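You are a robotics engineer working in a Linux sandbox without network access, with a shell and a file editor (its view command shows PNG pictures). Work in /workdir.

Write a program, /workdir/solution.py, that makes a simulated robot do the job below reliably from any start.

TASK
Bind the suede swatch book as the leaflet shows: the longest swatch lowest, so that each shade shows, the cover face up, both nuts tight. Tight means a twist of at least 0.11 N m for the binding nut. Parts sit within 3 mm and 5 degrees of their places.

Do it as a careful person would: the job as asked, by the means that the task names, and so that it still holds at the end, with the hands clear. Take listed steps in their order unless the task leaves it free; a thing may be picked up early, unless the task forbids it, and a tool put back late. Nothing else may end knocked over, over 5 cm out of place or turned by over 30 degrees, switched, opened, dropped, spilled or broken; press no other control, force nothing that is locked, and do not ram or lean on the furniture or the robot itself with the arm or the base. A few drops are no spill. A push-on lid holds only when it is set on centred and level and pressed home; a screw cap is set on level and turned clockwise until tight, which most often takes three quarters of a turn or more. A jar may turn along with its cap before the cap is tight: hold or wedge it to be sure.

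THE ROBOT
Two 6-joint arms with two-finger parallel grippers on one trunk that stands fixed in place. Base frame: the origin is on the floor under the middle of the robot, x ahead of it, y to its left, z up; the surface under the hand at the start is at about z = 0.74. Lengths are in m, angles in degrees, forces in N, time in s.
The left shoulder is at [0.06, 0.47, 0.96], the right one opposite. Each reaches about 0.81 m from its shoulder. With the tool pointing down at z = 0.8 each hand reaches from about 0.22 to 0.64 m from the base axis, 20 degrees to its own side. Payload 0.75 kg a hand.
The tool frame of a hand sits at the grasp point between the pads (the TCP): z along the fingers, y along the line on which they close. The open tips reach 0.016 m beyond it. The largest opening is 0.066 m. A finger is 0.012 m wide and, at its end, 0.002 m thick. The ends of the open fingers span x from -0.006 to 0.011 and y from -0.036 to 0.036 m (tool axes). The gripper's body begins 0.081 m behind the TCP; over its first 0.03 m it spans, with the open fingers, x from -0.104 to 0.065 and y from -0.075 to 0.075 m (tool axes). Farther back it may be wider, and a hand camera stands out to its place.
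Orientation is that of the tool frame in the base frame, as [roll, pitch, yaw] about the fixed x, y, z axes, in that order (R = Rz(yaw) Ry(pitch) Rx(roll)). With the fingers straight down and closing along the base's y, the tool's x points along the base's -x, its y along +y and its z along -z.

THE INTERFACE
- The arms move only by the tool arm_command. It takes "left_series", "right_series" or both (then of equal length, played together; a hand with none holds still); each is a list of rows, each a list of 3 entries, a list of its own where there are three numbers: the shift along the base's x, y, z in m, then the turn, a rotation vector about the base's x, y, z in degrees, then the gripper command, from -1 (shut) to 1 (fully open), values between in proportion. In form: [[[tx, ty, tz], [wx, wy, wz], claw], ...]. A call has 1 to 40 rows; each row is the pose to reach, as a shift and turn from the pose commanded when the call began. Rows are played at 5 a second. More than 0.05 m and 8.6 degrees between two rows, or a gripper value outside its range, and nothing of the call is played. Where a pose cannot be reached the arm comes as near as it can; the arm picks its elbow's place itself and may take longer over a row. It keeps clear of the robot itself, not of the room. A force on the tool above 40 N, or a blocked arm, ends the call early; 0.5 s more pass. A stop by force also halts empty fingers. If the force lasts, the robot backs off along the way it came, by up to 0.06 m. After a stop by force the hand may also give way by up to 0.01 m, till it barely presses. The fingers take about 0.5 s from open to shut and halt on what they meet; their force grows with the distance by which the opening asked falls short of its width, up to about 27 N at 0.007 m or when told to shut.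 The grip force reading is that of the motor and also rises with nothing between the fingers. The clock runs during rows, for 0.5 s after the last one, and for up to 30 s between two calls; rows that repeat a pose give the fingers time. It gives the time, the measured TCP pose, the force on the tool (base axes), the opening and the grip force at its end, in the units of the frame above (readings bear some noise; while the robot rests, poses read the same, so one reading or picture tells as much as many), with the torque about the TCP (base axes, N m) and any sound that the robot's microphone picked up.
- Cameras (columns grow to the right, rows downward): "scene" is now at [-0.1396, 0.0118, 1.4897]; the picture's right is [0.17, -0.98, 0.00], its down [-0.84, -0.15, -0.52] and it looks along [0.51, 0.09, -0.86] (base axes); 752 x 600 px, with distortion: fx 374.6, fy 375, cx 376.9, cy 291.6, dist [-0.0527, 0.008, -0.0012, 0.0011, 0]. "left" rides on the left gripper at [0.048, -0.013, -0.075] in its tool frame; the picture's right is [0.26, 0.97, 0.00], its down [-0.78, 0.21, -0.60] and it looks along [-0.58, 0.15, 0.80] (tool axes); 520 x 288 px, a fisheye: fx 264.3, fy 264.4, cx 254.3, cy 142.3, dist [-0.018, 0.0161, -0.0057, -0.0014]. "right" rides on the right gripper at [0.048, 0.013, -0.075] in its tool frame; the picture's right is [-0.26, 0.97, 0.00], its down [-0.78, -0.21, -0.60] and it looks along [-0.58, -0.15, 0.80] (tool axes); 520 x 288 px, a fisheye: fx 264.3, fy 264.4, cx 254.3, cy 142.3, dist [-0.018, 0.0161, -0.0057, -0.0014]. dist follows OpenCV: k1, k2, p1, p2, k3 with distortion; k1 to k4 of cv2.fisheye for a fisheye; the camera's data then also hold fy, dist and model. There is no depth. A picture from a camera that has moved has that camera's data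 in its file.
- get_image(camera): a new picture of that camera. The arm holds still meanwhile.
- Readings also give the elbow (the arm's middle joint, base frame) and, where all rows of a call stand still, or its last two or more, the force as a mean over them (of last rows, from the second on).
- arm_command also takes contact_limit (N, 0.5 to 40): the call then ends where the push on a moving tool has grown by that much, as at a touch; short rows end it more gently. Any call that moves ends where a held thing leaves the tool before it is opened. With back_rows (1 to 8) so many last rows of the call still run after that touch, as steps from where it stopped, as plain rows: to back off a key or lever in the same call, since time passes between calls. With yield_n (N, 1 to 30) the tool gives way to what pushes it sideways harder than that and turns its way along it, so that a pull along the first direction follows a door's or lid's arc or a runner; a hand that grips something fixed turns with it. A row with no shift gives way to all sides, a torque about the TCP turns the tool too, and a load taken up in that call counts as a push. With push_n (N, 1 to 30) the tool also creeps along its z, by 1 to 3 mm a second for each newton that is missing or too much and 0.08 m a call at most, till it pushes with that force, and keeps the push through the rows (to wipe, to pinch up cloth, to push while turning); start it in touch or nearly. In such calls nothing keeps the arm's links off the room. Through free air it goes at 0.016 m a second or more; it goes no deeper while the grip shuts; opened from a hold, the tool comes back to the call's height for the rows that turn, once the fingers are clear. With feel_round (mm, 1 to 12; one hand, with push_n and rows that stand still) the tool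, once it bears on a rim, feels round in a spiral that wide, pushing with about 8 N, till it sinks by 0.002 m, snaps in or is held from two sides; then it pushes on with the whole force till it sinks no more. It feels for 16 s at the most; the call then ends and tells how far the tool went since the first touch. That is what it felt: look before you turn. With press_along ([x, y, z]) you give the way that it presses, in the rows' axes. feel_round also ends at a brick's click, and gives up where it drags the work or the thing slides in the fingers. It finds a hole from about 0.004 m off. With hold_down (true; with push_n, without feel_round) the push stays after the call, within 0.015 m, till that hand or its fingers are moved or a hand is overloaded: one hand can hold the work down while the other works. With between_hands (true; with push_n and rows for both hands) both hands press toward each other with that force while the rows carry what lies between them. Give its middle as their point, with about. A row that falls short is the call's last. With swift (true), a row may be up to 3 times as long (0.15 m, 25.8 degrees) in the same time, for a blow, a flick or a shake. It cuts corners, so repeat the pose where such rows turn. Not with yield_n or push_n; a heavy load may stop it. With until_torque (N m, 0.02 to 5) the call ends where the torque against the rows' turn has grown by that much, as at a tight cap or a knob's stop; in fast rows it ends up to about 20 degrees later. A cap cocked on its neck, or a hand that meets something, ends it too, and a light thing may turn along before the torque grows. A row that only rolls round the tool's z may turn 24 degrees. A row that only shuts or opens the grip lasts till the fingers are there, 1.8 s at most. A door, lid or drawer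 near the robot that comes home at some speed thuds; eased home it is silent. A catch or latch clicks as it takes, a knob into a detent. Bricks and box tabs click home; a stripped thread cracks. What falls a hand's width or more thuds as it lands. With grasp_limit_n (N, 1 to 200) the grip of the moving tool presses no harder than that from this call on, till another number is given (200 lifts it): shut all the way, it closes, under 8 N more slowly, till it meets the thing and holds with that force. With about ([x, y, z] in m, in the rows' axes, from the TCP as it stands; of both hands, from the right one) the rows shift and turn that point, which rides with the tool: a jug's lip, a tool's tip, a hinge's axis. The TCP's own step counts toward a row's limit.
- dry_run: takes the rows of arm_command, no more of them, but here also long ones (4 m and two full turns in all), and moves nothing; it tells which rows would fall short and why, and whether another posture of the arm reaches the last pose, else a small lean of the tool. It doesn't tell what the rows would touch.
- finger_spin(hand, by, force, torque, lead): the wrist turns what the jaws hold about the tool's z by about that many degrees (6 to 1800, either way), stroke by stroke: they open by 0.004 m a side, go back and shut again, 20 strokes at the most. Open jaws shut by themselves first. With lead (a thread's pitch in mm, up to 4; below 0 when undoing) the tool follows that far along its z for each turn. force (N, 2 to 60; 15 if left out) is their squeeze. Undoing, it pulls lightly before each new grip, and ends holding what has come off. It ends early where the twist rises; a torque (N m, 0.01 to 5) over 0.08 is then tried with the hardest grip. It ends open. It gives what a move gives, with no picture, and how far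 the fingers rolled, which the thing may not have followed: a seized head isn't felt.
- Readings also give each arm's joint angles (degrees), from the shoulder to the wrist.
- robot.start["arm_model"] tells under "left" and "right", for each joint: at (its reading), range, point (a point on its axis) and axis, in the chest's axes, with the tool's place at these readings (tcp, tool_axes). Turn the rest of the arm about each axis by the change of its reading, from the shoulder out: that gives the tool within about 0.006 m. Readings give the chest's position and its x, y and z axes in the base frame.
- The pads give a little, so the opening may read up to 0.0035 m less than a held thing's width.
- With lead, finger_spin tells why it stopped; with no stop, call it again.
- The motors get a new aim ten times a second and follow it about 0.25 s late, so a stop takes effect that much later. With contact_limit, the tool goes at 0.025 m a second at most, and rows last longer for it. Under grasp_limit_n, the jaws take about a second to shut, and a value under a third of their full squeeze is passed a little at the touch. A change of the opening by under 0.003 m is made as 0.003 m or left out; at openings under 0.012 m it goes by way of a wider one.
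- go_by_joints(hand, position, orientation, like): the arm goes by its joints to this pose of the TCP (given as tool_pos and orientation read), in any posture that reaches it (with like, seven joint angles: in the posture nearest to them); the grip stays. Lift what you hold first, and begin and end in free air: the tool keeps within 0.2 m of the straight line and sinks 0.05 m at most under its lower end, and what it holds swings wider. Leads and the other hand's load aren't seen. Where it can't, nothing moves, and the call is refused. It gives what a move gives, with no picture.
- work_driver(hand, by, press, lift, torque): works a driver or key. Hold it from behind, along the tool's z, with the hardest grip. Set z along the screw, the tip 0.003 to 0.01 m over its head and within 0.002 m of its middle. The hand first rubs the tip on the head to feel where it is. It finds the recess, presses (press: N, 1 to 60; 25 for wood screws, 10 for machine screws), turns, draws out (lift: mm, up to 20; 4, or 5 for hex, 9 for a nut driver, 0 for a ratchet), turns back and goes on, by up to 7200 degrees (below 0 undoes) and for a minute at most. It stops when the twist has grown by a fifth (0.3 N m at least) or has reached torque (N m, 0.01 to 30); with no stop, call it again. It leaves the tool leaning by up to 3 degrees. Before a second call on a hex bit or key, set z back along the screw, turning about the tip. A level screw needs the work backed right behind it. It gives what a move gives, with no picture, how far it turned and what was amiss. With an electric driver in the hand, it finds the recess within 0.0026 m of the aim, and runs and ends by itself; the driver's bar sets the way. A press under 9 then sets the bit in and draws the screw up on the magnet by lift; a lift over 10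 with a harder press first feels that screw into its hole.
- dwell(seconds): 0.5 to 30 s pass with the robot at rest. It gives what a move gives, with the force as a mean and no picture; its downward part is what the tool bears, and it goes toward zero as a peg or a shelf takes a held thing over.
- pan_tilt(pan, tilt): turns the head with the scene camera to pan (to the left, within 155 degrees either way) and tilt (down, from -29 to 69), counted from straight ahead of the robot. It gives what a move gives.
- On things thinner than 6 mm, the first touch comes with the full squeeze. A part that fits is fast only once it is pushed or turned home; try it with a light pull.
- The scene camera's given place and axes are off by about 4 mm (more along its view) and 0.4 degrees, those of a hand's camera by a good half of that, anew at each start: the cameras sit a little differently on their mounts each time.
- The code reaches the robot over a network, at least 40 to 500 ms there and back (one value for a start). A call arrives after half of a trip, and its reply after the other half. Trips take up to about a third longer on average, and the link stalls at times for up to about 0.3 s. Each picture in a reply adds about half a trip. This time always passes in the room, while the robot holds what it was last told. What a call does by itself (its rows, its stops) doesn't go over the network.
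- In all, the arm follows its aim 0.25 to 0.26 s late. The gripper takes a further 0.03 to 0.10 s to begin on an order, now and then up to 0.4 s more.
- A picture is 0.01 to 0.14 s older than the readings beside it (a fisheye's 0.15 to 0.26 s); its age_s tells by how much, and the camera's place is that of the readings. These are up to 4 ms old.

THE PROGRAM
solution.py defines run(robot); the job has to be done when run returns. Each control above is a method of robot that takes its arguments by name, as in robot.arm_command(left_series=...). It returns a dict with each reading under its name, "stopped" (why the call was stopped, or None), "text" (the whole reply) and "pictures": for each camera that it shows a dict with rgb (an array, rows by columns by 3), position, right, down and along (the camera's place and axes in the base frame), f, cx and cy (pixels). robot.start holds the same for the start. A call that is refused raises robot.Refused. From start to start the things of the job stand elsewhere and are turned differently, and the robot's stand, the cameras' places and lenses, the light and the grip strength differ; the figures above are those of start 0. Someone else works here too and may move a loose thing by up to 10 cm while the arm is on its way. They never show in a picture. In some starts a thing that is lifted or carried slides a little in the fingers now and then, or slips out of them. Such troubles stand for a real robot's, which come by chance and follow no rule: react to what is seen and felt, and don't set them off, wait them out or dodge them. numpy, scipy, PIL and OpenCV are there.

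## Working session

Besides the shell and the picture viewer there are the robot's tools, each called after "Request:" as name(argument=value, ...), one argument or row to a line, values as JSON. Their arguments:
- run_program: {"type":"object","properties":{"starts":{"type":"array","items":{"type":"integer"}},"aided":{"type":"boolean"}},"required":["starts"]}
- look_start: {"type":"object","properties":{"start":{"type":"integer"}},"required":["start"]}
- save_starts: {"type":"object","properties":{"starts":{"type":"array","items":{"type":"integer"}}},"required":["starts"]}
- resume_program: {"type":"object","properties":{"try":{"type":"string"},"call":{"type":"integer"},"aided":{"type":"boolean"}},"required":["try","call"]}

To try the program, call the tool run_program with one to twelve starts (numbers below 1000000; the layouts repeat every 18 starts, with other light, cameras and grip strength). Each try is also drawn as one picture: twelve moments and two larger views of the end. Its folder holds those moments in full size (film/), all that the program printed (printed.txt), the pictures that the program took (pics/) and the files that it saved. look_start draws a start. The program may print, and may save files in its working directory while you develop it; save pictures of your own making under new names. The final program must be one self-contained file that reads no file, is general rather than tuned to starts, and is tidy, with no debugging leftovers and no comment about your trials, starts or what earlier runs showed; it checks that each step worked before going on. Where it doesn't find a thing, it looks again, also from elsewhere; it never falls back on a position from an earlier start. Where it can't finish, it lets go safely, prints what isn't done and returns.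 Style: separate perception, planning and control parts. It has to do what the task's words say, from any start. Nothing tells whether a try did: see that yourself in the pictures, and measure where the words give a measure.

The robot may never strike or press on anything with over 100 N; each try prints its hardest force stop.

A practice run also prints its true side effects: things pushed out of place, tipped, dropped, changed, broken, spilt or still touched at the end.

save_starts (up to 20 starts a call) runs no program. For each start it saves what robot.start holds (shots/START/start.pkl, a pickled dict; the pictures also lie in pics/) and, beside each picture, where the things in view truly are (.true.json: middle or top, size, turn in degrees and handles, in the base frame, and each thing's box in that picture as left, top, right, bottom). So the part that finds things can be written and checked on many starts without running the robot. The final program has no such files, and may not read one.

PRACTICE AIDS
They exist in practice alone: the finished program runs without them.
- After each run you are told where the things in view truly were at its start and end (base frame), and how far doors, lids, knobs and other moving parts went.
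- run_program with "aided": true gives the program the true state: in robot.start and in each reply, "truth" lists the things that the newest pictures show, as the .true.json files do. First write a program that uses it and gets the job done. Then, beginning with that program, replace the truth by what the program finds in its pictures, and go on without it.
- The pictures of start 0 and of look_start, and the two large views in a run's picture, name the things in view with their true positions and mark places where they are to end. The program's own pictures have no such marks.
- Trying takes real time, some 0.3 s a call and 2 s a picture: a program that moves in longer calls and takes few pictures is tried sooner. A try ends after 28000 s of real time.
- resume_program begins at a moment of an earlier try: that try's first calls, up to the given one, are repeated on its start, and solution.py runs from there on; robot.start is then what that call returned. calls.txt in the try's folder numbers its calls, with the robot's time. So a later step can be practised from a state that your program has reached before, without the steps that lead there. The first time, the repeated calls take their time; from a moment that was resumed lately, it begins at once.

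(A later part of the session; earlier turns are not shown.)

```bash
cd /workdir; cat src/o_nuts.py src/p_job.py
```

```text
# ======================================================================================
# Control: nuts
# ======================================================================================

PITCH = 0.001
NUT_SEAT = top_of(PLATE) + 0.0007        # the height in the book at which a nut begins to clamp
ENOUGH_TWIST = 0.18                      # N m; the 0.11 asked for, and a margin for the noise of the reading
RUNNING_GRIP = pose(UPRIGHT, (0, 0, 0.0195))             # a nut in the tool's frame: on the wrist's axis,
WRENCHING_GRIP = pose(UPRIGHT, (0.0045, 0, 0.0178))      # or deep in the middle of the pads


class NutWork:
    def __init__(self, hands):
        self.hands, self.bench = hands, hands.bench

    def hold_book(self, hold):
        """Presses shut fingers on the swatches' tails, so that the book can't turn along with a nut."""
        arm, tool, tip = hold.holder, self.bench.book @ hold.pose, shift(*TIP)
        arm.jaws(0, FIRM_GRIP)
        self.hands.travel(arm, tool)
        arm.line(shift(z=0.02) @ tool, 0.006)
        arm.look()
        self.hands.lower(arm, tool @ tip, tip, (0.01, 0.004, 0))
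        arm.bear_down(10)
        self.hands.working, self.hands.holding = None, arm
        self.bench.holder = arm_blocks(arm, arm.tool)
        self._check_hold(hold, arm.reply)

    def _check_hold(self, hold, reply):
        hold.holder.read(reply)
        miss = apply(self.bench.book @ hold.pose, TIP) - apply(hold.holder.tool, TIP)
        if np.linalg.norm(miss[:2]) > 0.015 or not -0.004 < miss[2] < 0.008:
            raise Setback('the %s hand does not rest on the book' % hold.holder.side)

    def take(self, arm, nut, grasp):
        arm.jaws(NUT.width + SPARE)
        self.hands.travel(arm, nut @ grasp)
        frame = needed(find_nut(arm.look(), nut, 0.018), 'the nut is not where it was')
        for _ in range(4):
            arm.line(shift(z=0.018) @ frame @ grasp, 0.006)
            frame = needed(find_nut(arm.look(), frame, 0), 'the nut has moved')
            miss = self.hands.lower(arm, frame, inverse(grasp), (0.009, 0.004, 0))
            along, across = np.abs(miss[:3] @ arm.tool[:3, :2])
            if along < 0.0015 and across < 0.003 and abs(miss[2]) < 0.002:
                break
        else:
            raise Setback('the fingers do not get down beside the nut')
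        arm.relax()
        self.hands.grasp(arm, NUT, frame, FIRM_GRIP)
        self.bench.nuts = [other for other in self.bench.nuts if other is not nut]

    def _enter_post(self, hold, post):
        """Lowers the nut in the hand onto a post; says whether that has gone into its bore."""
        arm = hold.turner
        tip = at_roll(arm, self.bench.post_tip(post), arm.held[1], hold.first)
        for attempt in range(5):
            arm.line(shift(z=0.02) @ tip @ inverse(arm.held[1]), 0.006)
            nut = self.hands.check_held(arm) if attempt == 0 else arm.held[1]
            if np.linalg.norm(self.hands.lower(arm, tip, nut, (0.011, 0.006, 0.002))[:2]) < 0.0008 + 0.0001 * attempt:
                arm.glide(shift(z=-0.003) @ tip, nut, learn=False)
                if (arm.tool @ nut)[2, 3] < tip[2, 3] - 0.0013:
                    return True
        return False

    def start_on_post(self, hold, post):
        """Sets the nut in the hand on a post and gives it its first stroke."""
        arm, bench = hold.turner, self.bench
        for _ in range(2):
            over_post = at_roll(arm, bench.post_tip(post), arm.held[1], hold.first) @ inverse(arm.held[1])
            self.hands.travel(arm, side_viewpoint(bench, arm, over_post))
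            self.hands.sight_book([arm.look()], 0.016)
            if self._enter_post(hold, post):
                break
        else:
            raise Setback('the nut does not go onto the post')
        bench.capped[post], arm.held = POST_HEIGHT - 0.0025, None
        arm.bear_down(7)
        arm.roll(hold.last - arm.aim[5])
        self.hands.let_go(arm, NUT)

    def return_to_post(self, hold, post):
        """Brings the open hand over a nut that is on its post already."""
        arm = hold.turner
        arm.jaws(NUT.width + SPARE)
        tool = at_roll(arm, self.bench.post_tip(post), RUNNING_GRIP, hold.first) @ inverse(RUNNING_GRIP)
        self.hands.travel(arm, tool)
        self.hands.sight_book([arm.look()], 0.016)

    def _wind_back(self, hold, post, nut):
        """Lifts the open hand, rolls it back for a new stroke, and sees on the way how far the nut has got."""
        arm, views = hold.turner, []
        arm.line(shift(z=0.008) @ at_roll(arm, nut, RUNNING_GRIP, arm.joints[5]) @ inverse(RUNNING_GRIP), 0.003)
        for roll in (max(hold.last, hold.first - np.pi), hold.first):
            arm.roll(roll - arm.aim[5])
            views.append(arm.look())
        self.hands.sight_book(views, 0.008)
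        self._check_hold(hold, arm.reply)
        nut = needed(find_nut_on_post(views, self.bench.post_tip(post)), 'the nut is not seen on its post')
        self.bench.capped[post] = nut[2, 3] - MAT_Z
        return nut

    @staticmethod
    def _grip(arm, nut, point, force):
        goal = nut @ pose(about(2, yaw_of(arm.tool @ point)))
        arm.glide(shift(z=0.003) @ goal, point)
        for _ in range(5):
            arm.glide(goal, point, learn=False)
            if np.abs(gap(goal, arm.tool @ point)[:3]).max() < 0.001:
                break
        arm.relax()
        arm.jaws(0, force)
        if not arm.grips(NUT):
            raise Setback('the fingers have missed the nut')

    def _wrench(self, hold, nut, idle):
        """One stroke with the hardest grip, in short steps. Gives the greatest twist that two steps running had."""
        arm, twists, strained = hold.turner, [0.0, 0.0], 0
        for _ in range(3):
            arm.roll(np.radians(-3))
            idle.append(arm.twist)
        self._grip(arm, nut, WRENCHING_GRIP, HARDEST_GRIP)
        while arm.aim[5] > hold.last and strained < 18 and np.mean(twists[-2:]) < ENOUGH_TWIST:
            arm.roll(np.radians(-5 if strained or twists[-1] > 0.05 else -10), WRENCHING_GRIP)
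            twists.append(arm.twist - np.median(idle))
            strained += bool(strained or np.mean(twists[-2:]) > 0.09)
        return np.convolve(twists, [0.5, 0.5], 'valid').max()

    def tighten(self, hold, post):
        """Runs the nut on a post down, stroke by stroke, until it's tight."""
        arm, idle, twist = hold.turner, [], 0.0
        advance = PITCH * (hold.first - hold.last) / (2 * np.pi)
        nut = shift(*(self.bench.book @ shift(HOLE_X[post], 0, self.bench.capped[post]))[:3, 3])
        for _ in range(int(0.011 / advance)):
            nut = self._wind_back(hold, post, nut)
            left = self.bench.capped[post] - NUT_SEAT
            if twist >= ENOUGH_TWIST and left < 0.0015:
                return
            if left > advance + 0.0005:
                self._grip(arm, nut, RUNNING_GRIP, FIRM_GRIP)
                arm.bear_down(7 if left > 0.004 else 3)
                arm.roll(hold.last - arm.aim[5])
            else:
                twist = self._wrench(hold, nut, idle)
            self.hands.let_go(arm, NUT)
        raise Setback('the nut does not get tight')


# ======================================================================================
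# The job
# ======================================================================================

def same_place(first, second, part):
    """Whether two frames of a flat part differ by no more than a wide picture may be off."""
    corners = [apply(frame, part.corners())[:, :2] for frame in (first, second)]
    return np.linalg.norm(corners[0] - corners[1], axis=1).max() < 0.014


class Job:
    SETBACKS_A_STEP = 6

    def __init__(self, robot):
        self.hands = Hands(robot)
        self.bench, self.arms = self.hands.bench, self.hands.arms
        self.flats, self.nuts = FlatWork(self.hands), NutWork(self.hands)
        self.ready = False
        self.tight = set()

    # ---- knowing where things are

    def _find_flat(self, survey, part):
        """A loose part in a wide picture. One that has left its place lies on the mat, unless it's over a stand."""
        known = self.bench.loose.get(part)
        frame = survey.flat(part, part.rest + part.thick if known is None else known[2, 3])
        if frame is None or part not in self.bench.stands:
            return frame
        if known is not None and same_place(frame, known, part):
            return known
        return survey.flat(part, self.bench.floor_under(part, frame) + part.thick)

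    def _take_stock(self):
        """Finds the book and everything that is still to go into it."""
        bench, held = self.bench, [arm.held[0] for arm in self.arms if arm.held]
        wanted = [part for part in PILE[PILE.index(bench.top) + 1:] if part not in held]
        nuts_wanted = len(bench.bare_posts) - held.count(NUT)
        book, loose, nuts = bench.book if BOARD in held else None, {}, []
        for survey in self.hands.surveys():
            bench.leaflet = survey.leaflet
            book = survey.book(bench.top) if book is None else book
            nuts = max(nuts, survey.nuts(), key=len)
            found = {part: self._find_flat(survey, part) for part in wanted if part not in loose}
            loose.update({part: frame for part, frame in found.items() if frame is not None})
            if book is not None and len(loose) == len(wanted) and len(nuts) >= nuts_wanted:
                break
        bench.loose, bench.nuts = loose, nuts
        for part, frame in loose.items():
            bench.stands.setdefault(part, stand_under(part, frame))
        if bench.book is None or (book is not None and not same_place(book, bench.book, BOARD)):
            bench.book = needed(book, 'the back board is not to be seen')
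        if len(nuts) > nuts_wanted:
            bench.capped = {post: bench.capped[post] for post in self.tight}

    def _look_at_book(self):
        arm, tool = best_viewpoint(self.bench, self.arms, self.bench.book @ shift(0.025))
        arm.jaws(Arm.OPENING)
        self.hands.travel(arm, tool)
        self.hands.sight_book([arm.look()], 0.03)

    def _get_ready(self):
        """Finds everything, and learns the errors of the arms and of the head."""
        bench, hands = self.bench, self.hands
        self._take_stock()
        for arm in self.arms[::-1]:
            hands.calibrate(arm)
        from_head = bench.book
        self._look_at_book()
        from_hand, hands.head_error = bench.book, shift(*((bench.book - from_head) @ [BOARD.middle, 0, 0, 1])[:2])
        bench.shift(hands.head_error)
        bench.book, self.ready = from_hand, True

    def _start_afresh(self):
        """After a setback: frees the hands and finds out how things stand now."""
        self.hands.loosen()
        self._take_stock()
        self._empty_hands()
        self._look_at_book()

    def _empty_hands(self):
        for arm in self.arms:
            if arm.held:
                self.hands.lay_down(arm, needed(best_set_down(self.bench, self.arms, arm), 'there is no free place'))

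    # ---- the steps

    def _place_board(self):
        move = better_place_for_board(self.bench, self.arms)
        if move:
            arm, grasp, goal = move
            self.flats.take(arm, BOARD, self.bench.book @ shift(z=BOARD.thick), grasp)
            self.hands.lay_down(arm, goal)

    def _bind(self, part):
        bench = self.bench
        if bench.top is part:
            return
        frame = needed(bench.loose.get(part), 'the %s is not to be seen' % part.name)
        cost, arm, grasp, frame = best_binding(bench, self.arms, part, frame)
        move = best_staging(bench, self.arms, part, frame) if cost > 15 else None
        if move:
            self.flats.take(move[0], part, frame, move[1])
            self.hands.lay_down(move[0], move[2])
            cost, arm, grasp, frame = best_binding(bench, self.arms, part, move[2])
        if cost > HOPELESS:
            raise Setback('the %s is out of reach' % part.name)
        self.flats.take(arm, part, frame, grasp)
        self.flats.put_on_posts(arm)

    def _nut_for(self, hold):
        """A nut that the turning arm can take while the book is held; one that is out of its reach is fetched."""
        bench = self.bench
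        if not bench.nuts:
            raise Setback('there is no nut to be seen')
        costs = [best_nut_grasp(bench.with_holder(hold.blocks), hold.turner, nut)[0] for nut in bench.nuts]
        if min(costs) > 6:
            moves = [(*best_nut_staging(bench, self.arms, hold, nut), nut) for nut in bench.nuts]
            cost, arm, grasp, goal, nut = min(moves, key=lambda move: move[0])
            if cost < min(min(costs), HOPELESS):
                self.nuts.take(arm, nut, grasp)
                self.hands.lay_down(arm, goal)
                return bench.nuts[-1]
        if min(costs) > HOPELESS:
            raise Setback('the nuts are out of reach')
        return bench.nuts[np.argmin(costs)]

    def _fasten(self, post):
        bench = self.bench
        if post in self.tight:
            return
        hold = best_hold(bench, self.arms, post)
        if hold.cost == np.inf:
            raise Setback('the book is out of reach')
        if post in bench.capped:
            self.nuts.hold_book(hold)
            self.nuts.return_to_post(hold, post)
        else:
            nut = self._nut_for(hold)
            self.nuts.hold_book(hold)
            self.nuts.take(hold.turner, nut, best_nut_grasp(bench, hold.turner, nut)[1])
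            self.nuts.start_on_post(hold, post)
        self.nuts.tighten(hold, post)
        self.tight.add(post)
        self.hands.park()

    # ---- seeing it through

    def _persist(self, step, *arguments):
        """Tries a step until it works; says whether it did."""
        for attempt in range(self.SETBACKS_A_STEP):
            try:
                if attempt and self.ready:
                    self._start_afresh()
                step(*arguments)
                return True
            except Setback as setback:
                print('Setback: %s.' % setback)
        return False

    def _stand_down(self):
        self.hands.loosen()
        self._empty_hands()
        self.hands.park()

    def left_undone(self):
        return (['the %s is not in the book' % part.name for part in PILE[PILE.index(self.bench.top) + 1:]]
                + ['the nut on post %d is not tight' % (post + 1) for post in (0, 1) if post not in self.tight])

    def do(self):
        steps = [(self._get_ready,), (self._place_board,)]
        steps += [(self._bind, part) for part in PILE[1:]] + [(self._fasten, post) for post in (0, 1)]
        for step in steps:
            if not self._persist(*step):
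                break
        self.ready = False
        self._persist(self._stand_down)


def run(robot):
    job = Job(robot)
    job.do()
    undone = job.left_undone()
    print('Not done: %s.' % '; '.join(undone) if undone else 'The book is bound and both nuts are tight.')
```

```bash
cd /workdir; cat src/h_plan.py src/i_plan_nuts.py
```

```text
# ======================================================================================
# Planning: what stands on the bench, and the room that a hand takes
# ======================================================================================

TIP = np.array([0.0047, 0, 0.0165])      # midway between the fingertips, in the tool's frame
CARRY_Z = MAT_Z + POST_HEIGHT + 0.03     # fingertips and loads travel at least this high
HOPELESS = 60.0                          # a plan that costs more isn't tried
STROKE = np.radians(310)                 # how far the wrist rolls at one go
SPARE = 0.016                            # the jaws open this much wider than what they take


class Block:
    """A box between two corners in a frame; lean shears it along x as it rises."""

    def __init__(self, frame, low, high, lean=0.0):
        self.frame, self.low, self.high, self.lean = frame, np.array(low), np.array(high), lean

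    def clearance(self, points):
        local = apply(inverse(self.frame), points)
        local[..., 0] -= self.lean * local[..., 2]
        return np.maximum(self.low - local, local - self.high).max(-1)

    def footprint(self):
        return apply(self.frame, lattice_of(*zip(self.low, self.high)))[:, :2]


def flat_block(part, frame):
    return Block(frame, (part.head, -part.width / 2, -part.thick), (part.tail, part.width / 2, 0))


def flat_points(part):
    return lattice_of(np.linspace(part.head, part.tail, 13), np.linspace(-0.5, 0.5, 3) * part.width, [-part.thick])


def stand_under(part, frame):
    """The base and the two rails on which a part is laid out."""
    middle = levelled(frame @ shift(part.middle), MAT_Z)
    length, width, rail, gauge = (0.17, 0.04, 0.0055, 0.0135) if part is PLATE else (0.09, 0.075, 0.01, 0.028)
    return [Block(middle, (-length / 2, -width / 2, 0), (length / 2, width / 2, 0.006))] + [
        Block(middle, (x - rail / 2, -width / 2, 0), (x + rail / 2, width / 2, part.rest - MAT_Z)) for x in (-gauge, gauge)]


def finger_points(opening):
    rows = []
    for side in (-1, 1):
        near, far, outer, back = finger_corners(opening, side)
        edges = np.vstack([np.linspace(near, far, 3), np.linspace(near, outer, 6), np.linspace(far, back, 6)])
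        rows += [edges, edges + [0, side * 0.002, 0]]
    return np.vstack(rows)


BODY = np.vstack([lattice_of(np.linspace(-0.035, 0.035, 4), np.linspace(-0.075, 0.075, 8), [-0.075]),
                  lattice_of([-0.035, 0.035], [-0.075, 0.075], [-0.13]),
                  lattice_of(np.linspace(-0.11, -0.05, 4), [-0.025, 0, 0.025], [-0.081]),
                  lattice_of([-0.11, 0.065], [-0.025, 0.025], [-0.135, -0.072]),
                  lattice_of([-0.04, 0.04], [-0.04, 0.04], [-0.2])])


def hand_points(arm):
    """Points all over the hand and the flat part that it may hold, in the tool's frame."""
    load = [apply(arm.held[1], flat_points(arm.held[0]))] if arm.held and arm.held[0] in PILE else []
    return np.vstack([BODY, finger_points(arm.width)] + load)


def forearm_frame(arm, tool):
    """A frame at the elbow, with z toward the wrist."""
    _, axes, points = arm.kin.chain(arm.calibration.joints(tool) + arm.calibration.values[:6])
    along = (points[3] - points[2]) / arm.kin.fore
    return arm.calibration.stand @ pose(np.stack([np.cross(axes[2], along), axes[2], along], 1), points[2])


def arm_blocks(arm, tool):
    """Boxes round an arm from the elbow on, with its fingers shut."""
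    return [Block(tool, (-0.02, -0.025, -0.08), (0.02, 0.025, 0.0)),
            Block(tool, (-0.11, -0.025, -0.135), (0.065, 0.025, -0.072)),
            Block(tool, (-0.035, -0.075, -0.135), (0.035, 0.075, -0.075)),
            Block(tool, (-0.04, -0.04, -arm.kin.hand - 0.03), (0.04, 0.04, -0.135)),
            Block(forearm_frame(arm, tool), (-0.035, -0.035, 0), (0.035, 0.035, arm.kin.fore))]


class Bench:
    """Where things are believed to be, in the world frame."""

    def __init__(self):
        self.leaflet = self.book = None
        self.top = BOARD
        self.loose = {}          # the frames of the flat parts that aren't in the book or in a hand
        self.nuts = []           # those of the nuts on the mat
        self.capped = {}         # for each post with a nut on, the height of that nut's underside in the book
        self.stands = {}         # the blocks on which each flat part was laid out
        self.holder = []         # the blocks of an arm that holds the book down

    @property
    def bare_posts(self):
        return [post for post in (0, 1) if post not in self.capped]

    def post_tip(self, post):
        return self.book @ shift(HOLE_X[post], 0, POST_HEIGHT)

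    def note(self, part, frame):
        """Takes note of a thing that has been set down."""
        if part is BOARD:
            self.book = levelled(frame, MAT_Z)
        elif part is NUT:
            self.nuts.append(shift(*frame[:2, 3], MAT_Z))
        else:
            self.loose[part] = frame

    def with_holder(self, blocks):
        bench = copy.copy(self)
        bench.holder = blocks
        return bench

    def shift(self, offset):
        self.leaflet, self.book = offset @ self.leaflet, offset @ self.book
        self.loose = {part: offset @ frame for part, frame in self.loose.items()}
        self.nuts = [offset @ nut for nut in self.nuts]
        for blocks in self.stands.values():
            for block in blocks:
                block.frame = offset @ block.frame

    def tall_blocks(self):
        wide, high = LEAFLET_SIZE
        return [Block(self.leaflet, (-0.005, -wide / 2, 0), (0.14, wide / 2, high), LEAFLET_LEAN),
                Block(self.leaflet, (0.135, -1, 0), (1, 1, 1))] + self.holder

    def book_blocks(self):
        pile = PILE[:PILE.index(self.top) + 1]
        posts = Block(self.book, (HOLE_X[0] - 0.009, -0.009, 0), (HOLE_X[1] + 0.009, 0.009, POST_HEIGHT + 0.005))
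        return [posts] + [flat_block(part, self.book @ shift(z=top_of(part))) for part in pile]

    def blocks(self, without=None, book=True):
        """Everything that a hand must keep clear of, but for one flat part or nut."""
        blocks = self.tall_blocks() + [block for stand in self.stands.values() for block in stand]
        blocks += [flat_block(part, frame) for part, frame in self.loose.items() if part is not without]
        blocks += [Block(nut, (-0.01, -0.01, 0), (0.01, 0.01, NUT_HEIGHT)) for nut in self.nuts if nut is not without]
        return blocks + (self.book_blocks() if book else [])

    def bears(self, stand):
        """Whether a flat part lies over a stand."""
        return any(stand[0].clearance(levelled(frame @ shift(part.middle), MAT_Z)[:3, 3][None])[0] < 0.02
                   for part, frame in self.loose.items())

    def floor_under(self, part, frame):
        """The height of what a flat part would rest on, were it set down where frame is."""
        middle = apply(frame, [[part.middle, 0, 0]])
        blocks = [block for stand in self.stands.values() for block in stand[:1]]
        over_stand = any(block.clearance(middle * [1, 1, 0] + [0, 0, MAT_Z + 0.003])[0] < 0 for block in blocks)
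        return part.rest if over_stand else MAT_Z

    def on_table(self, points):
        """Which points lie among the things that are known to stand on the table."""
        known = [block for stand in self.stands.values() for block in stand] + self.book_blocks()
        hull = cv2.convexHull(np.vstack([block.footprint() for block in known]).astype(np.float32))[:, 0]
        edges, spokes = np.roll(hull, -1, 0) - hull, points[..., None, :2] - hull
        inside = (edges[:, 0] * spokes[..., 1] - edges[:, 1] * spokes[..., 0]) / np.linalg.norm(edges, axis=1)
        return inside.min(-1) > -0.015


def clearance(blocks, points):
    """The least room between some blocks and each set of points."""
    low, high = points.reshape(-1, 3).min(0), points.reshape(-1, 3).max(0)
    room = np.full(points.shape[:-2], 0.05)
    for block in blocks:
        corners = block.footprint()
        if (corners.min(0) < high[:2] + 0.05).all() and (corners.max(0) > low[:2] - 0.05).all():
            room = np.minimum(room, block.clearance(points).min(-1))
    return room


# ======================================================================================
# Planning: grasps, places and ways
# ======================================================================================

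def over(value, easy, scale):
    return (np.maximum(value - easy, 0) / scale) ** 2


def hand_pose(x, y, z, yaw, lean=0.0, cant=0.0):
    """The tool's pose for fingertips at x, y, z, with the camera toward yaw and the hand leaning away from it."""
    x, y, z, yaw, lean, cant = np.broadcast_arrays(x, y, z, yaw, lean, cant)
    rotation = about(2, yaw) @ about(0, cant) @ about(1, -lean) @ np.diag([1.0, -1, -1])
    return pose(rotation, np.stack([x, y, z], -1)) @ shift(*-TIP)


def posture_cost(arm, tools):
    """A stretched arm moves coarsely; a straight wrist or a joint near its limit is no better."""
    joints = arm.calibration.joints(tools)
    stretch, margin = arm.kin.stretch(joints + arm.calibration.values[:6]), arm.kin.margin(joints)
    cost = over(stretch, 0.5, 0.045) + over(-joints[..., 4], -0.8, 0.25) + over(-margin, -0.25, 0.1)
    return np.where((stretch < 0.594) & (margin > 0.1) & (joints[..., 4] > 0.33), cost, np.inf)


def crowding_cost(blocks, tools, opening):
    body = apply(tools, BODY)
    room = np.minimum(clearance(blocks, body), body[..., 2].min(-1) - MAT_Z)
    fingers = clearance(blocks, apply(tools, finger_points(opening)))
    return over(-room, -0.015, 0.006) + over(-fingers, -0.004, 0.0018)


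def lies_on_mat(part, frame):
    return frame[2, 3] - part.thick < MAT_Z + 0.006


def flat_grasps(part, on_mat, places=None):
    """Grasps across a flat part by its edges, in the part's frame, and how little each is liked."""
    if places is None:
        places = [0] if part is PLATE else np.arange(-0.024, min(part.tail - 0.015, 0.065), 0.004)
    cants = np.radians([0, -6, 6, -12, 12] if part is PLATE and not on_mat else [0])
    x, yaw, lean, cant = lattice_of(places, [0, np.pi], np.radians([-10, 0, 10, 20, 25, 30]), cants).T
    depth = -0.0004 - 0.005 * np.abs(np.sin(lean)) if on_mat else 0.0012 + np.abs(np.sin(cant)) * part.width / 2
    ahead = -x * np.cos(yaw)
    cost = (((lean - 0.38) / 0.4) ** 2 + (cant / 0.15) ** 2 + (x / 0.05) ** 2 + ((x - part.middle) / 0.09) ** 2
            + over(ahead, 0.015, 0.02))
    return hand_pose(x, 0, -part.thick - depth, yaw, lean, cant), cost


def best_transfer(bench, arms, part, frame, goal, book=True):
    """The cheapest (cost, arm, grasp) that takes a flat part from frame to goal; book says if it's in the way there."""
    grasps, liking = flat_grasps(part, on_mat=lies_on_mat(part, frame))
    opening, best = part.width + SPARE, (np.inf, None, None)
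    here, there = bench.blocks(part, book=part is not BOARD), bench.blocks(part, book=book)
    for arm in arms:
        cost = liking + 0.5 * posture_cost(arm, frame @ grasps) + posture_cost(arm, goal @ grasps)
        able = np.isfinite(cost)
        if able.any():
            cost[able] += (crowding_cost(here, frame @ grasps[able], opening)
                           + crowding_cost(there, goal @ grasps[able], opening))
            best = min(best, (cost.min(), arm, grasps[np.argmin(cost)]), key=lambda option: option[0])
    return best


def seat_of(book, part):
    """Where a part is let go on the posts: a little above its place, for the fingertips reach below it."""
    return book @ shift(z=top_of(part) + 0.005)


def best_binding(bench, arms, part, frame):
    """The cheapest (cost, arm, grasp, frame) that takes a flat part to the posts; the plate fits either way round."""
    ends = [frame, part.reversed(frame)] if part is PLATE else [frame]
    options = [(*best_transfer(bench, arms, part, end, seat_of(bench.book, part), book=False), end) for end in ends]
    return min(options, key=lambda option: option[0])


def free_frames(bench, part, book=True):
    """Frames in which a flat part could lie on the mat with room to spare, and how much room."""
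    x, y, yaw = lattice_of(np.arange(0.27, 0.56, 0.012), np.arange(-0.2, 0.4, 0.012), np.arange(24) * np.pi / 12).T
    frames = flat_pose(x, y, MAT_Z + part.thick, yaw)
    frames = frames[bench.on_table(apply(frames, part.corners())).all(1)]
    points = apply(frames, flat_points(part) + [0, 0, 0.002])
    room = clearance([Block(block.frame, block.low - [0, 0, 0.03], block.high + [0, 0, 0.03], block.lean)
                      for block in bench.blocks(part, book)], points)
    return frames[room > 0.012], room[room > 0.012]


def free_stands(bench, part):
    """Frames in which a flat part could lie on an empty stand of its kind."""
    empty = [stand[0].frame for owner, stand in bench.stands.items()
             if (owner is PLATE) == (part is PLATE) and not bench.bears(stand)]
    return [spot @ flat_pose(0, 0, part.rest - MAT_Z + part.thick, yaw) @ shift(-part.middle)
            for spot in empty for yaw in (0, np.pi)]


def best_staging(bench, arms, part, frame):
    """(arm, grasp, goal) that sets a flat part down where it can be taken to the posts from, or None."""
    on_mat, _ = free_frames(bench, part)
    grasps, liking = flat_grasps(part, True, [0.0])
    reach = sum(np.minimum((liking + posture_cost(arm, on_mat[:, None] @ grasps)).min(1), 50) for arm in arms)
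    best, least = None, HOPELESS
    for goal in free_stands(bench, part) + list(on_mat[np.argsort(reach)[:60:4]]):
        cost, arm, grasp = best_transfer(bench, arms, part, frame, goal)
        if cost < least:
            cost += best_binding(bench, arms, part, goal)[0] + 3 * lies_on_mat(part, goal)
            if cost < least:
                best, least = (arm, grasp, goal), cost
    return best


def best_viewpoint(bench, arms, frame):
    """(arm, tool pose) for a look at a frame's origin from above."""
    yaw = np.arange(12) * np.pi / 6
    tools = hand_pose(frame[0, 3] + 0.03 * np.cos(yaw), frame[1, 3] + 0.03 * np.sin(yaw), CARRY_Z + 0.02, yaw, 0.35)
    crowding = crowding_cost(bench.blocks(), tools, Arm.OPENING)
    costs = np.array([posture_cost(arm, tools) + crowding for arm in arms])
    arm, tool = np.unravel_index(np.argmin(costs), costs.shape)
    return arms[arm], tools[tool]


def side_viewpoint(bench, arm, over_posts):
    """A tool pose near the one given, from which the camera sees both posts past the fingers and their load."""
    x, y, z, yaw = lattice_of(np.arange(-0.075, 0.076, 0.015), np.arange(-0.105, 0.106, 0.015), [0.03, 0.05, 0.07],
                              np.radians([0, -30, 30, -60, 60])).T
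    tools = bench.book @ flat_pose(x, y, z, yaw) @ inverse(bench.book) @ over_posts
    into_camera = inverse(tools @ arm.calibration.mount) @ bench.book
    low = top_of(bench.top)

    def hidden(points):
        return 1 - arm.last_view.shows(arm.last_view.image_of(apply(into_camera, points)), 5).mean(1)
    around_posts = lattice_of([-0.031, -0.015, 0.015, 0.031], [-0.008, 0.008], [(low + POST_HEIGHT) / 2, POST_HEIGHT])
    edges = lattice_of(np.linspace(-0.04, 0.05, 7), [-0.026, 0.026], [low])
    swing = np.abs(arm.calibration.joints(tools) - arm.calibration.joints(over_posts)).max(1)
    cost = (30 * hidden(around_posts) + 6 * hidden(edges) + (x ** 2 + y ** 2 + z ** 2) / 0.1 ** 2 + yaw ** 2
            + 0.3 * posture_cost(arm, tools) + over(swing, 1.4, 0.05))
    best = np.argsort(cost)[:200]
    halfway = bench.book @ flat_pose(x / 2, y / 2, z / 2, yaw / 2)[best] @ inverse(bench.book) @ over_posts
    room = np.minimum(*(clearance(bench.tall_blocks(), apply(way, hand_points(arm))) for way in (tools[best], halfway)))
    return tools[best[np.argmin(cost[best] + over(-room, -0.025, 0.005))]]


def way_between(arm, start, end, winding, pull_in, rise, count=41):
    """Tool poses along which the wrist swings round the shoulder while the hand keeps its lean."""
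    s = np.linspace(0, 1, count)
    bulge = np.sin(np.pi * s)
    headings = [np.arctan2(tool[1, 1], tool[0, 1]) for tool in (start, end)]
    leans = [about(2, -heading) @ tool[:3, :3] for heading, tool in zip(headings, (start, end))]
    sweep = wrap(headings[1] - headings[0]) + 2 * np.pi * winding
    easing = Rotation.from_rotvec(s[:, None] * turn_of(leans[1] @ leans[0].T)).as_matrix()
    rotations = about(2, headings[0] + s * sweep) @ easing @ leans[0]
    first, last = (complex(*(tool[:3, 3] - arm.kin.hand * tool[:3, 2] - arm.kin.shoulder)[:2]) for tool in (start, end))
    wrist = ((abs(first) + s * (abs(last) - abs(first)) - pull_in * bulge)
             * np.exp(1j * (np.angle(first) + s * np.angle(last / first))))
    places = np.stack([wrist.real, wrist.imag, 0 * s], 1) + arm.kin.shoulder + arm.kin.hand * rotations[:, :, 2]
    places[:, 2] = start[2, 3] + s * (end[2, 3] - start[2, 3]) + rise * bulge
    return pose(rotations, places)


def best_way(bench, arm, end):
    """Joints along a way through free air to the given tool pose, or None."""
    points, best, least = hand_points(arm), None, np.inf
    for winding, pull_in, rise in lattice_of([0, -1, 1], [0, 0.06, 0.13, -0.06], [0.01, 0.06, 0.14]):
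        tools = way_between(arm, arm.tool, end, winding, pull_in, rise)
        joints = arm.calibration.joints(tools)
        if np.abs(np.diff(joints, axis=0)).max() > 0.6 or arm.kin.margin(joints[3:]).min() < 0.02:
            continue
        room = clearance(bench.tall_blocks() + bench.book_blocks()[:1], apply(tools, points))
        wanted = np.minimum(0.025, min(room[0], room[-1]) + 0.04 * np.sin(np.linspace(0, np.pi, len(room))))
        cost = over(wanted - room, 0, 0.004).max() + 8 * abs(pull_in) + 8 * rise + over(-joints[:, 4].min(), -0.5, 0.2)
        if cost < least:
            best, least = joints, cost
    return best


# ======================================================================================
# Planning: the nuts, and a place for the book at which all of the job can be done
# ======================================================================================

UPRIGHT = np.diag([1.0, -1, -1])         # the axes of a hand that points straight down


def upright_cost(arm, places):
    """The cost of a hand that points straight down at the given places, whichever way it's rolled."""
    outward = np.arctan2(*(places - arm.kin.shoulder)[..., 1::-1].T).T
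    return np.minimum(*(posture_cost(arm, pose(about(2, outward + yaw) @ UPRIGHT, places)) for yaw in (0, np.pi)))


def at_roll(arm, frame, point, roll):
    """The frame turned about its z so that the hand which brings point there has the given roll."""
    frames = frame @ pose(about(2, np.arange(180) * np.pi / 90))
    return frames[np.argmin(np.abs(arm.calibration.joints(frames @ inverse(point))[:, 5] - roll))]


def swept_points(arm, tip):
    """Rolls of an upright hand over a post's tip, and points of that hand and its forearm for each."""
    tools = tip @ pose(about(2, np.arange(36) * np.pi / 18) @ UPRIGHT, (0, 0, 0.012))
    rolls = arm.calibration.joints(tools)[:, 5]
    order = [index for index in np.argsort(rolls) if abs(rolls[index]) <= STROKE / 2]
    forearm = apply(forearm_frame(arm, tools[order[0]]),
                    lattice_of([-0.035, 0.035], [-0.035, 0.035], np.linspace(0, arm.kin.fore, 8)))
    return rolls[order], np.array([np.vstack([apply(tools[index], BODY), forearm]) for index in order])


def free_stroke(blocks, rolls, points):
    """The first and the last roll of the longest clockwise stroke that keeps clear of the blocks."""
    room = np.minimum(clearance(blocks, points), clearance(blocks, points + [0, 0, 0.03]))
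    edges = np.flatnonzero(np.diff(np.concatenate([[0], room > 0.015, [0]]))).reshape(-1, 2)
    low, high = max(edges, key=lambda run: run[1] - run[0], default=(0, 1))
    return rolls[high - 1], rolls[low]


def holding_poses():
    """Poses, in the book's frame, of shut fingers on a swatch's tail, and how little each is liked."""
    yaw, lean, cant = lattice_of(np.arange(16) * np.pi / 8, np.radians([-35, -20, 0, 20, 30]), np.radians([-30, 0, 30])).T
    z = top_of(SWATCHES[1]) + 0.005 * np.abs(np.sin(lean))
    return hand_pose(SWATCHES[1].tail - 0.006, 0, z, yaw, lean, cant), (lean / 0.7) ** 2 + (cant / 0.5) ** 2


def best_hold(bench, arms, post):
    """The cheapest way for one arm to hold the book down while the other turns a nut on a post."""
    poses, liking = holding_poses()
    tools, best = bench.book @ poses, SimpleNamespace(cost=np.inf)
    crowding = crowding_cost(bench.blocks(book=False) + bench.book_blocks()[:1], tools, 0)
    for turner, holder in (arms, arms[::-1]):
        costs = (liking + crowding + 0.5 * posture_cost(holder, tools)
                 + 3 * upright_cost(turner, bench.post_tip(post)[None, :3, 3] + [0, 0, 0.015]))
        if costs.min() == np.inf:
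            continue
        rolls, points = swept_points(turner, bench.post_tip(post))
        for index in np.argsort(costs):
            if costs[index] >= best.cost:
                break
            blocks = arm_blocks(holder, tools[index])
            first, last = free_stroke(bench.tall_blocks() + blocks, rolls, points)
            cost = costs[index] + over(last - first, -STROKE, 1.5) + over(last - first, -2.3, 0.15)
            if cost < best.cost:
                best = SimpleNamespace(cost=cost, turner=turner, holder=holder, pose=poses[index], blocks=blocks,
                                       first=first, last=last)
    return best


def nut_grasps(lean):
    """Grasps of a nut from all round, in its frame. An upright hand has the nut close to its own axis."""
    yaw, off = np.arange(24) * np.pi / 12, 0 if lean else 0.003
    return hand_pose(off * np.cos(yaw), off * np.sin(yaw), 0.002 + 0.005 * abs(np.sin(lean)), yaw, lean)


def best_nut_grasp(bench, arm, nut, lean=0.0, without=None):
    """The cheapest (cost, grasp) of a nut that stands on the mat."""
    grasps = nut_grasps(lean)
    cost = (0.5 * posture_cost(arm, nut @ grasps) + (lean / 0.5) ** 2
            + crowding_cost(bench.blocks(nut if without is None else without), nut @ grasps, NUT.width + SPARE))
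    return cost.min(), grasps[np.argmin(cost)]


def free_places(bench, nut):
    """Places on the mat where a nut could stand with room round it."""
    places = lattice_of(np.arange(0.28, 0.56, 0.015), np.arange(-0.2, 0.42, 0.015), [MAT_Z])
    return places[bench.on_table(places) & (clearance(bench.blocks(nut), places[:, None] + [0, 0, 0.003]) > 0.03)]


def nut_spots(bench, hold, nut):
    """Free frames on the mat from which the turning arm can take a nut while the book is held, with their costs."""
    places = free_places(bench, nut)
    places = places[np.isfinite(upright_cost(hold.turner, places + [0, 0, 0.02]))]
    held = bench.with_holder(hold.blocks)
    spots = [(best_nut_grasp(held, hold.turner, shift(*place), without=nut)[0], shift(*place)) for place in places]
    return sorted(spots, key=lambda spot: spot[0])


def best_nut_staging(bench, arms, hold, nut):
    """The cheapest (cost, arm, grasp, goal) that brings a nut within reach of the turning arm."""
    best, spots = (np.inf, None, None, None), nut_spots(bench, hold, nut)
    for arm in arms:
        for lean in np.radians([0, 15, 30, -20, -40]):
            taking, grasp = best_nut_grasp(bench, arm, nut, lean)
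            for again, spot in spots:
                cost = taking + again + np.linalg.norm((spot - nut)[:2, 3]) / 0.15
                if cost < best[0] and np.isfinite(posture_cost(arm, spot @ nut_grasps(lean))).any():
                    placing, last = best_nut_grasp(bench, arm, spot, lean, without=nut)
                    if cost + placing < best[0]:
                        best = cost + placing, arm, grasp, spot @ last @ inverse(grasp)
    return best


def best_set_down(bench, arms, arm):
    """A frame in which an arm can get rid of what it holds, so that it can be taken afresh; or None."""
    part, frame = arm.held
    if part is NUT:
        goals = (pose(position=free_places(bench, None))[:, None] @ pose(about(2, np.arange(12) * np.pi / 6))).reshape(-1, 4, 4)
    else:
        goals = free_frames(bench, part, book=part is not BOARD)[0]
        goals = np.array(list(goals) + ([] if part is BOARD else free_stands(bench, part))).reshape(-1, 4, 4)
    tools = goals @ inverse(frame)
    costs = posture_cost(arm, tools) + np.linalg.norm((goals - bench.book)[:, :2, 3], axis=1) / 0.15
    if part not in (NUT, BOARD):
        costs += 3 * (goals[:, 2, 3] < part.rest)
    near = np.argsort(costs)[:400]
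    costs = costs[near] + crowding_cost(bench.blocks(book=part is not BOARD), tools[near], part.width + SPARE)
    ranked = [(costs[index], goals[near[index]]) for index in np.argsort(costs)[:12] if np.isfinite(costs[index])]
    if part not in (NUT, BOARD):
        ranked = [(cost + min(best_binding(bench, arms, part, goal)[0], 15), goal) for cost, goal in ranked]
    return min(ranked, key=lambda option: option[0], default=(0, None))[1]


def book_costs(bench, arms, books):
    """How awkward the rest of the job would be with the book in each of the given frames."""
    total = np.zeros(len(books))
    for part, frame in bench.loose.items():
        grasps, liking = flat_grasps(part, False, [0] if part is PLATE else [-0.012, min(part.middle, 0.04)])
        cheapest = np.full(len(books), 14.0)
        for arm in arms:
            ends = [frame, part.reversed(frame)] if part is PLATE else [frame]
            taking = liking + 0.5 * np.min([posture_cost(arm, end @ grasps) for end in ends], 0)
            able = taking < 10
            if able.any():
                placing = posture_cost(arm, seat_of(books, part)[:, None] @ grasps[able])
                cheapest = np.minimum(cheapest, (taking[able] + placing).min(1))
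        total += cheapest
    poses, liking = holding_poses()
    away = poses[:, 0, 2] < -0.45
    holding = [(liking[away] + 0.5 * posture_cost(arm, books[:, None] @ poses[away])).min(1) for arm in arms]
    for x in HOLE_X:
        tips = (books @ shift(x, 0, POST_HEIGHT + 0.015))[:, :3, 3]
        pairs = [3 * upright_cost(turner, tips) + hold for turner, hold in zip(arms, holding[::-1])]
        total += np.minimum(np.minimum(*pairs), 90)
    return total


def better_place_for_board(bench, arms):
    """(arm, grasp, goal) for a move of the bare board that is worth its trouble, or None."""
    board = bench.book @ shift(z=BOARD.thick)
    frames, room = free_frames(bench, BOARD, book=False)
    books = frames @ shift(z=-BOARD.thick)
    moves = np.linalg.norm((books - bench.book)[:, :2, 3], axis=1) / 0.1 + np.abs(wrap(yaw_of(books) - yaw_of(board))) / 2
    costs = book_costs(bench, arms, books) + moves + over(-room, -0.025, 0.01)
    staying = book_costs(bench, arms, bench.book[None])[0]
    for index in np.argsort(costs)[:12]:
        if costs[index] + 8 < staying:
            cost, arm, grasp = best_transfer(bench, arms, BOARD, board, frames[index], book=False)
            if cost < 8:
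                return arm, grasp, frames[index]
    return None
```

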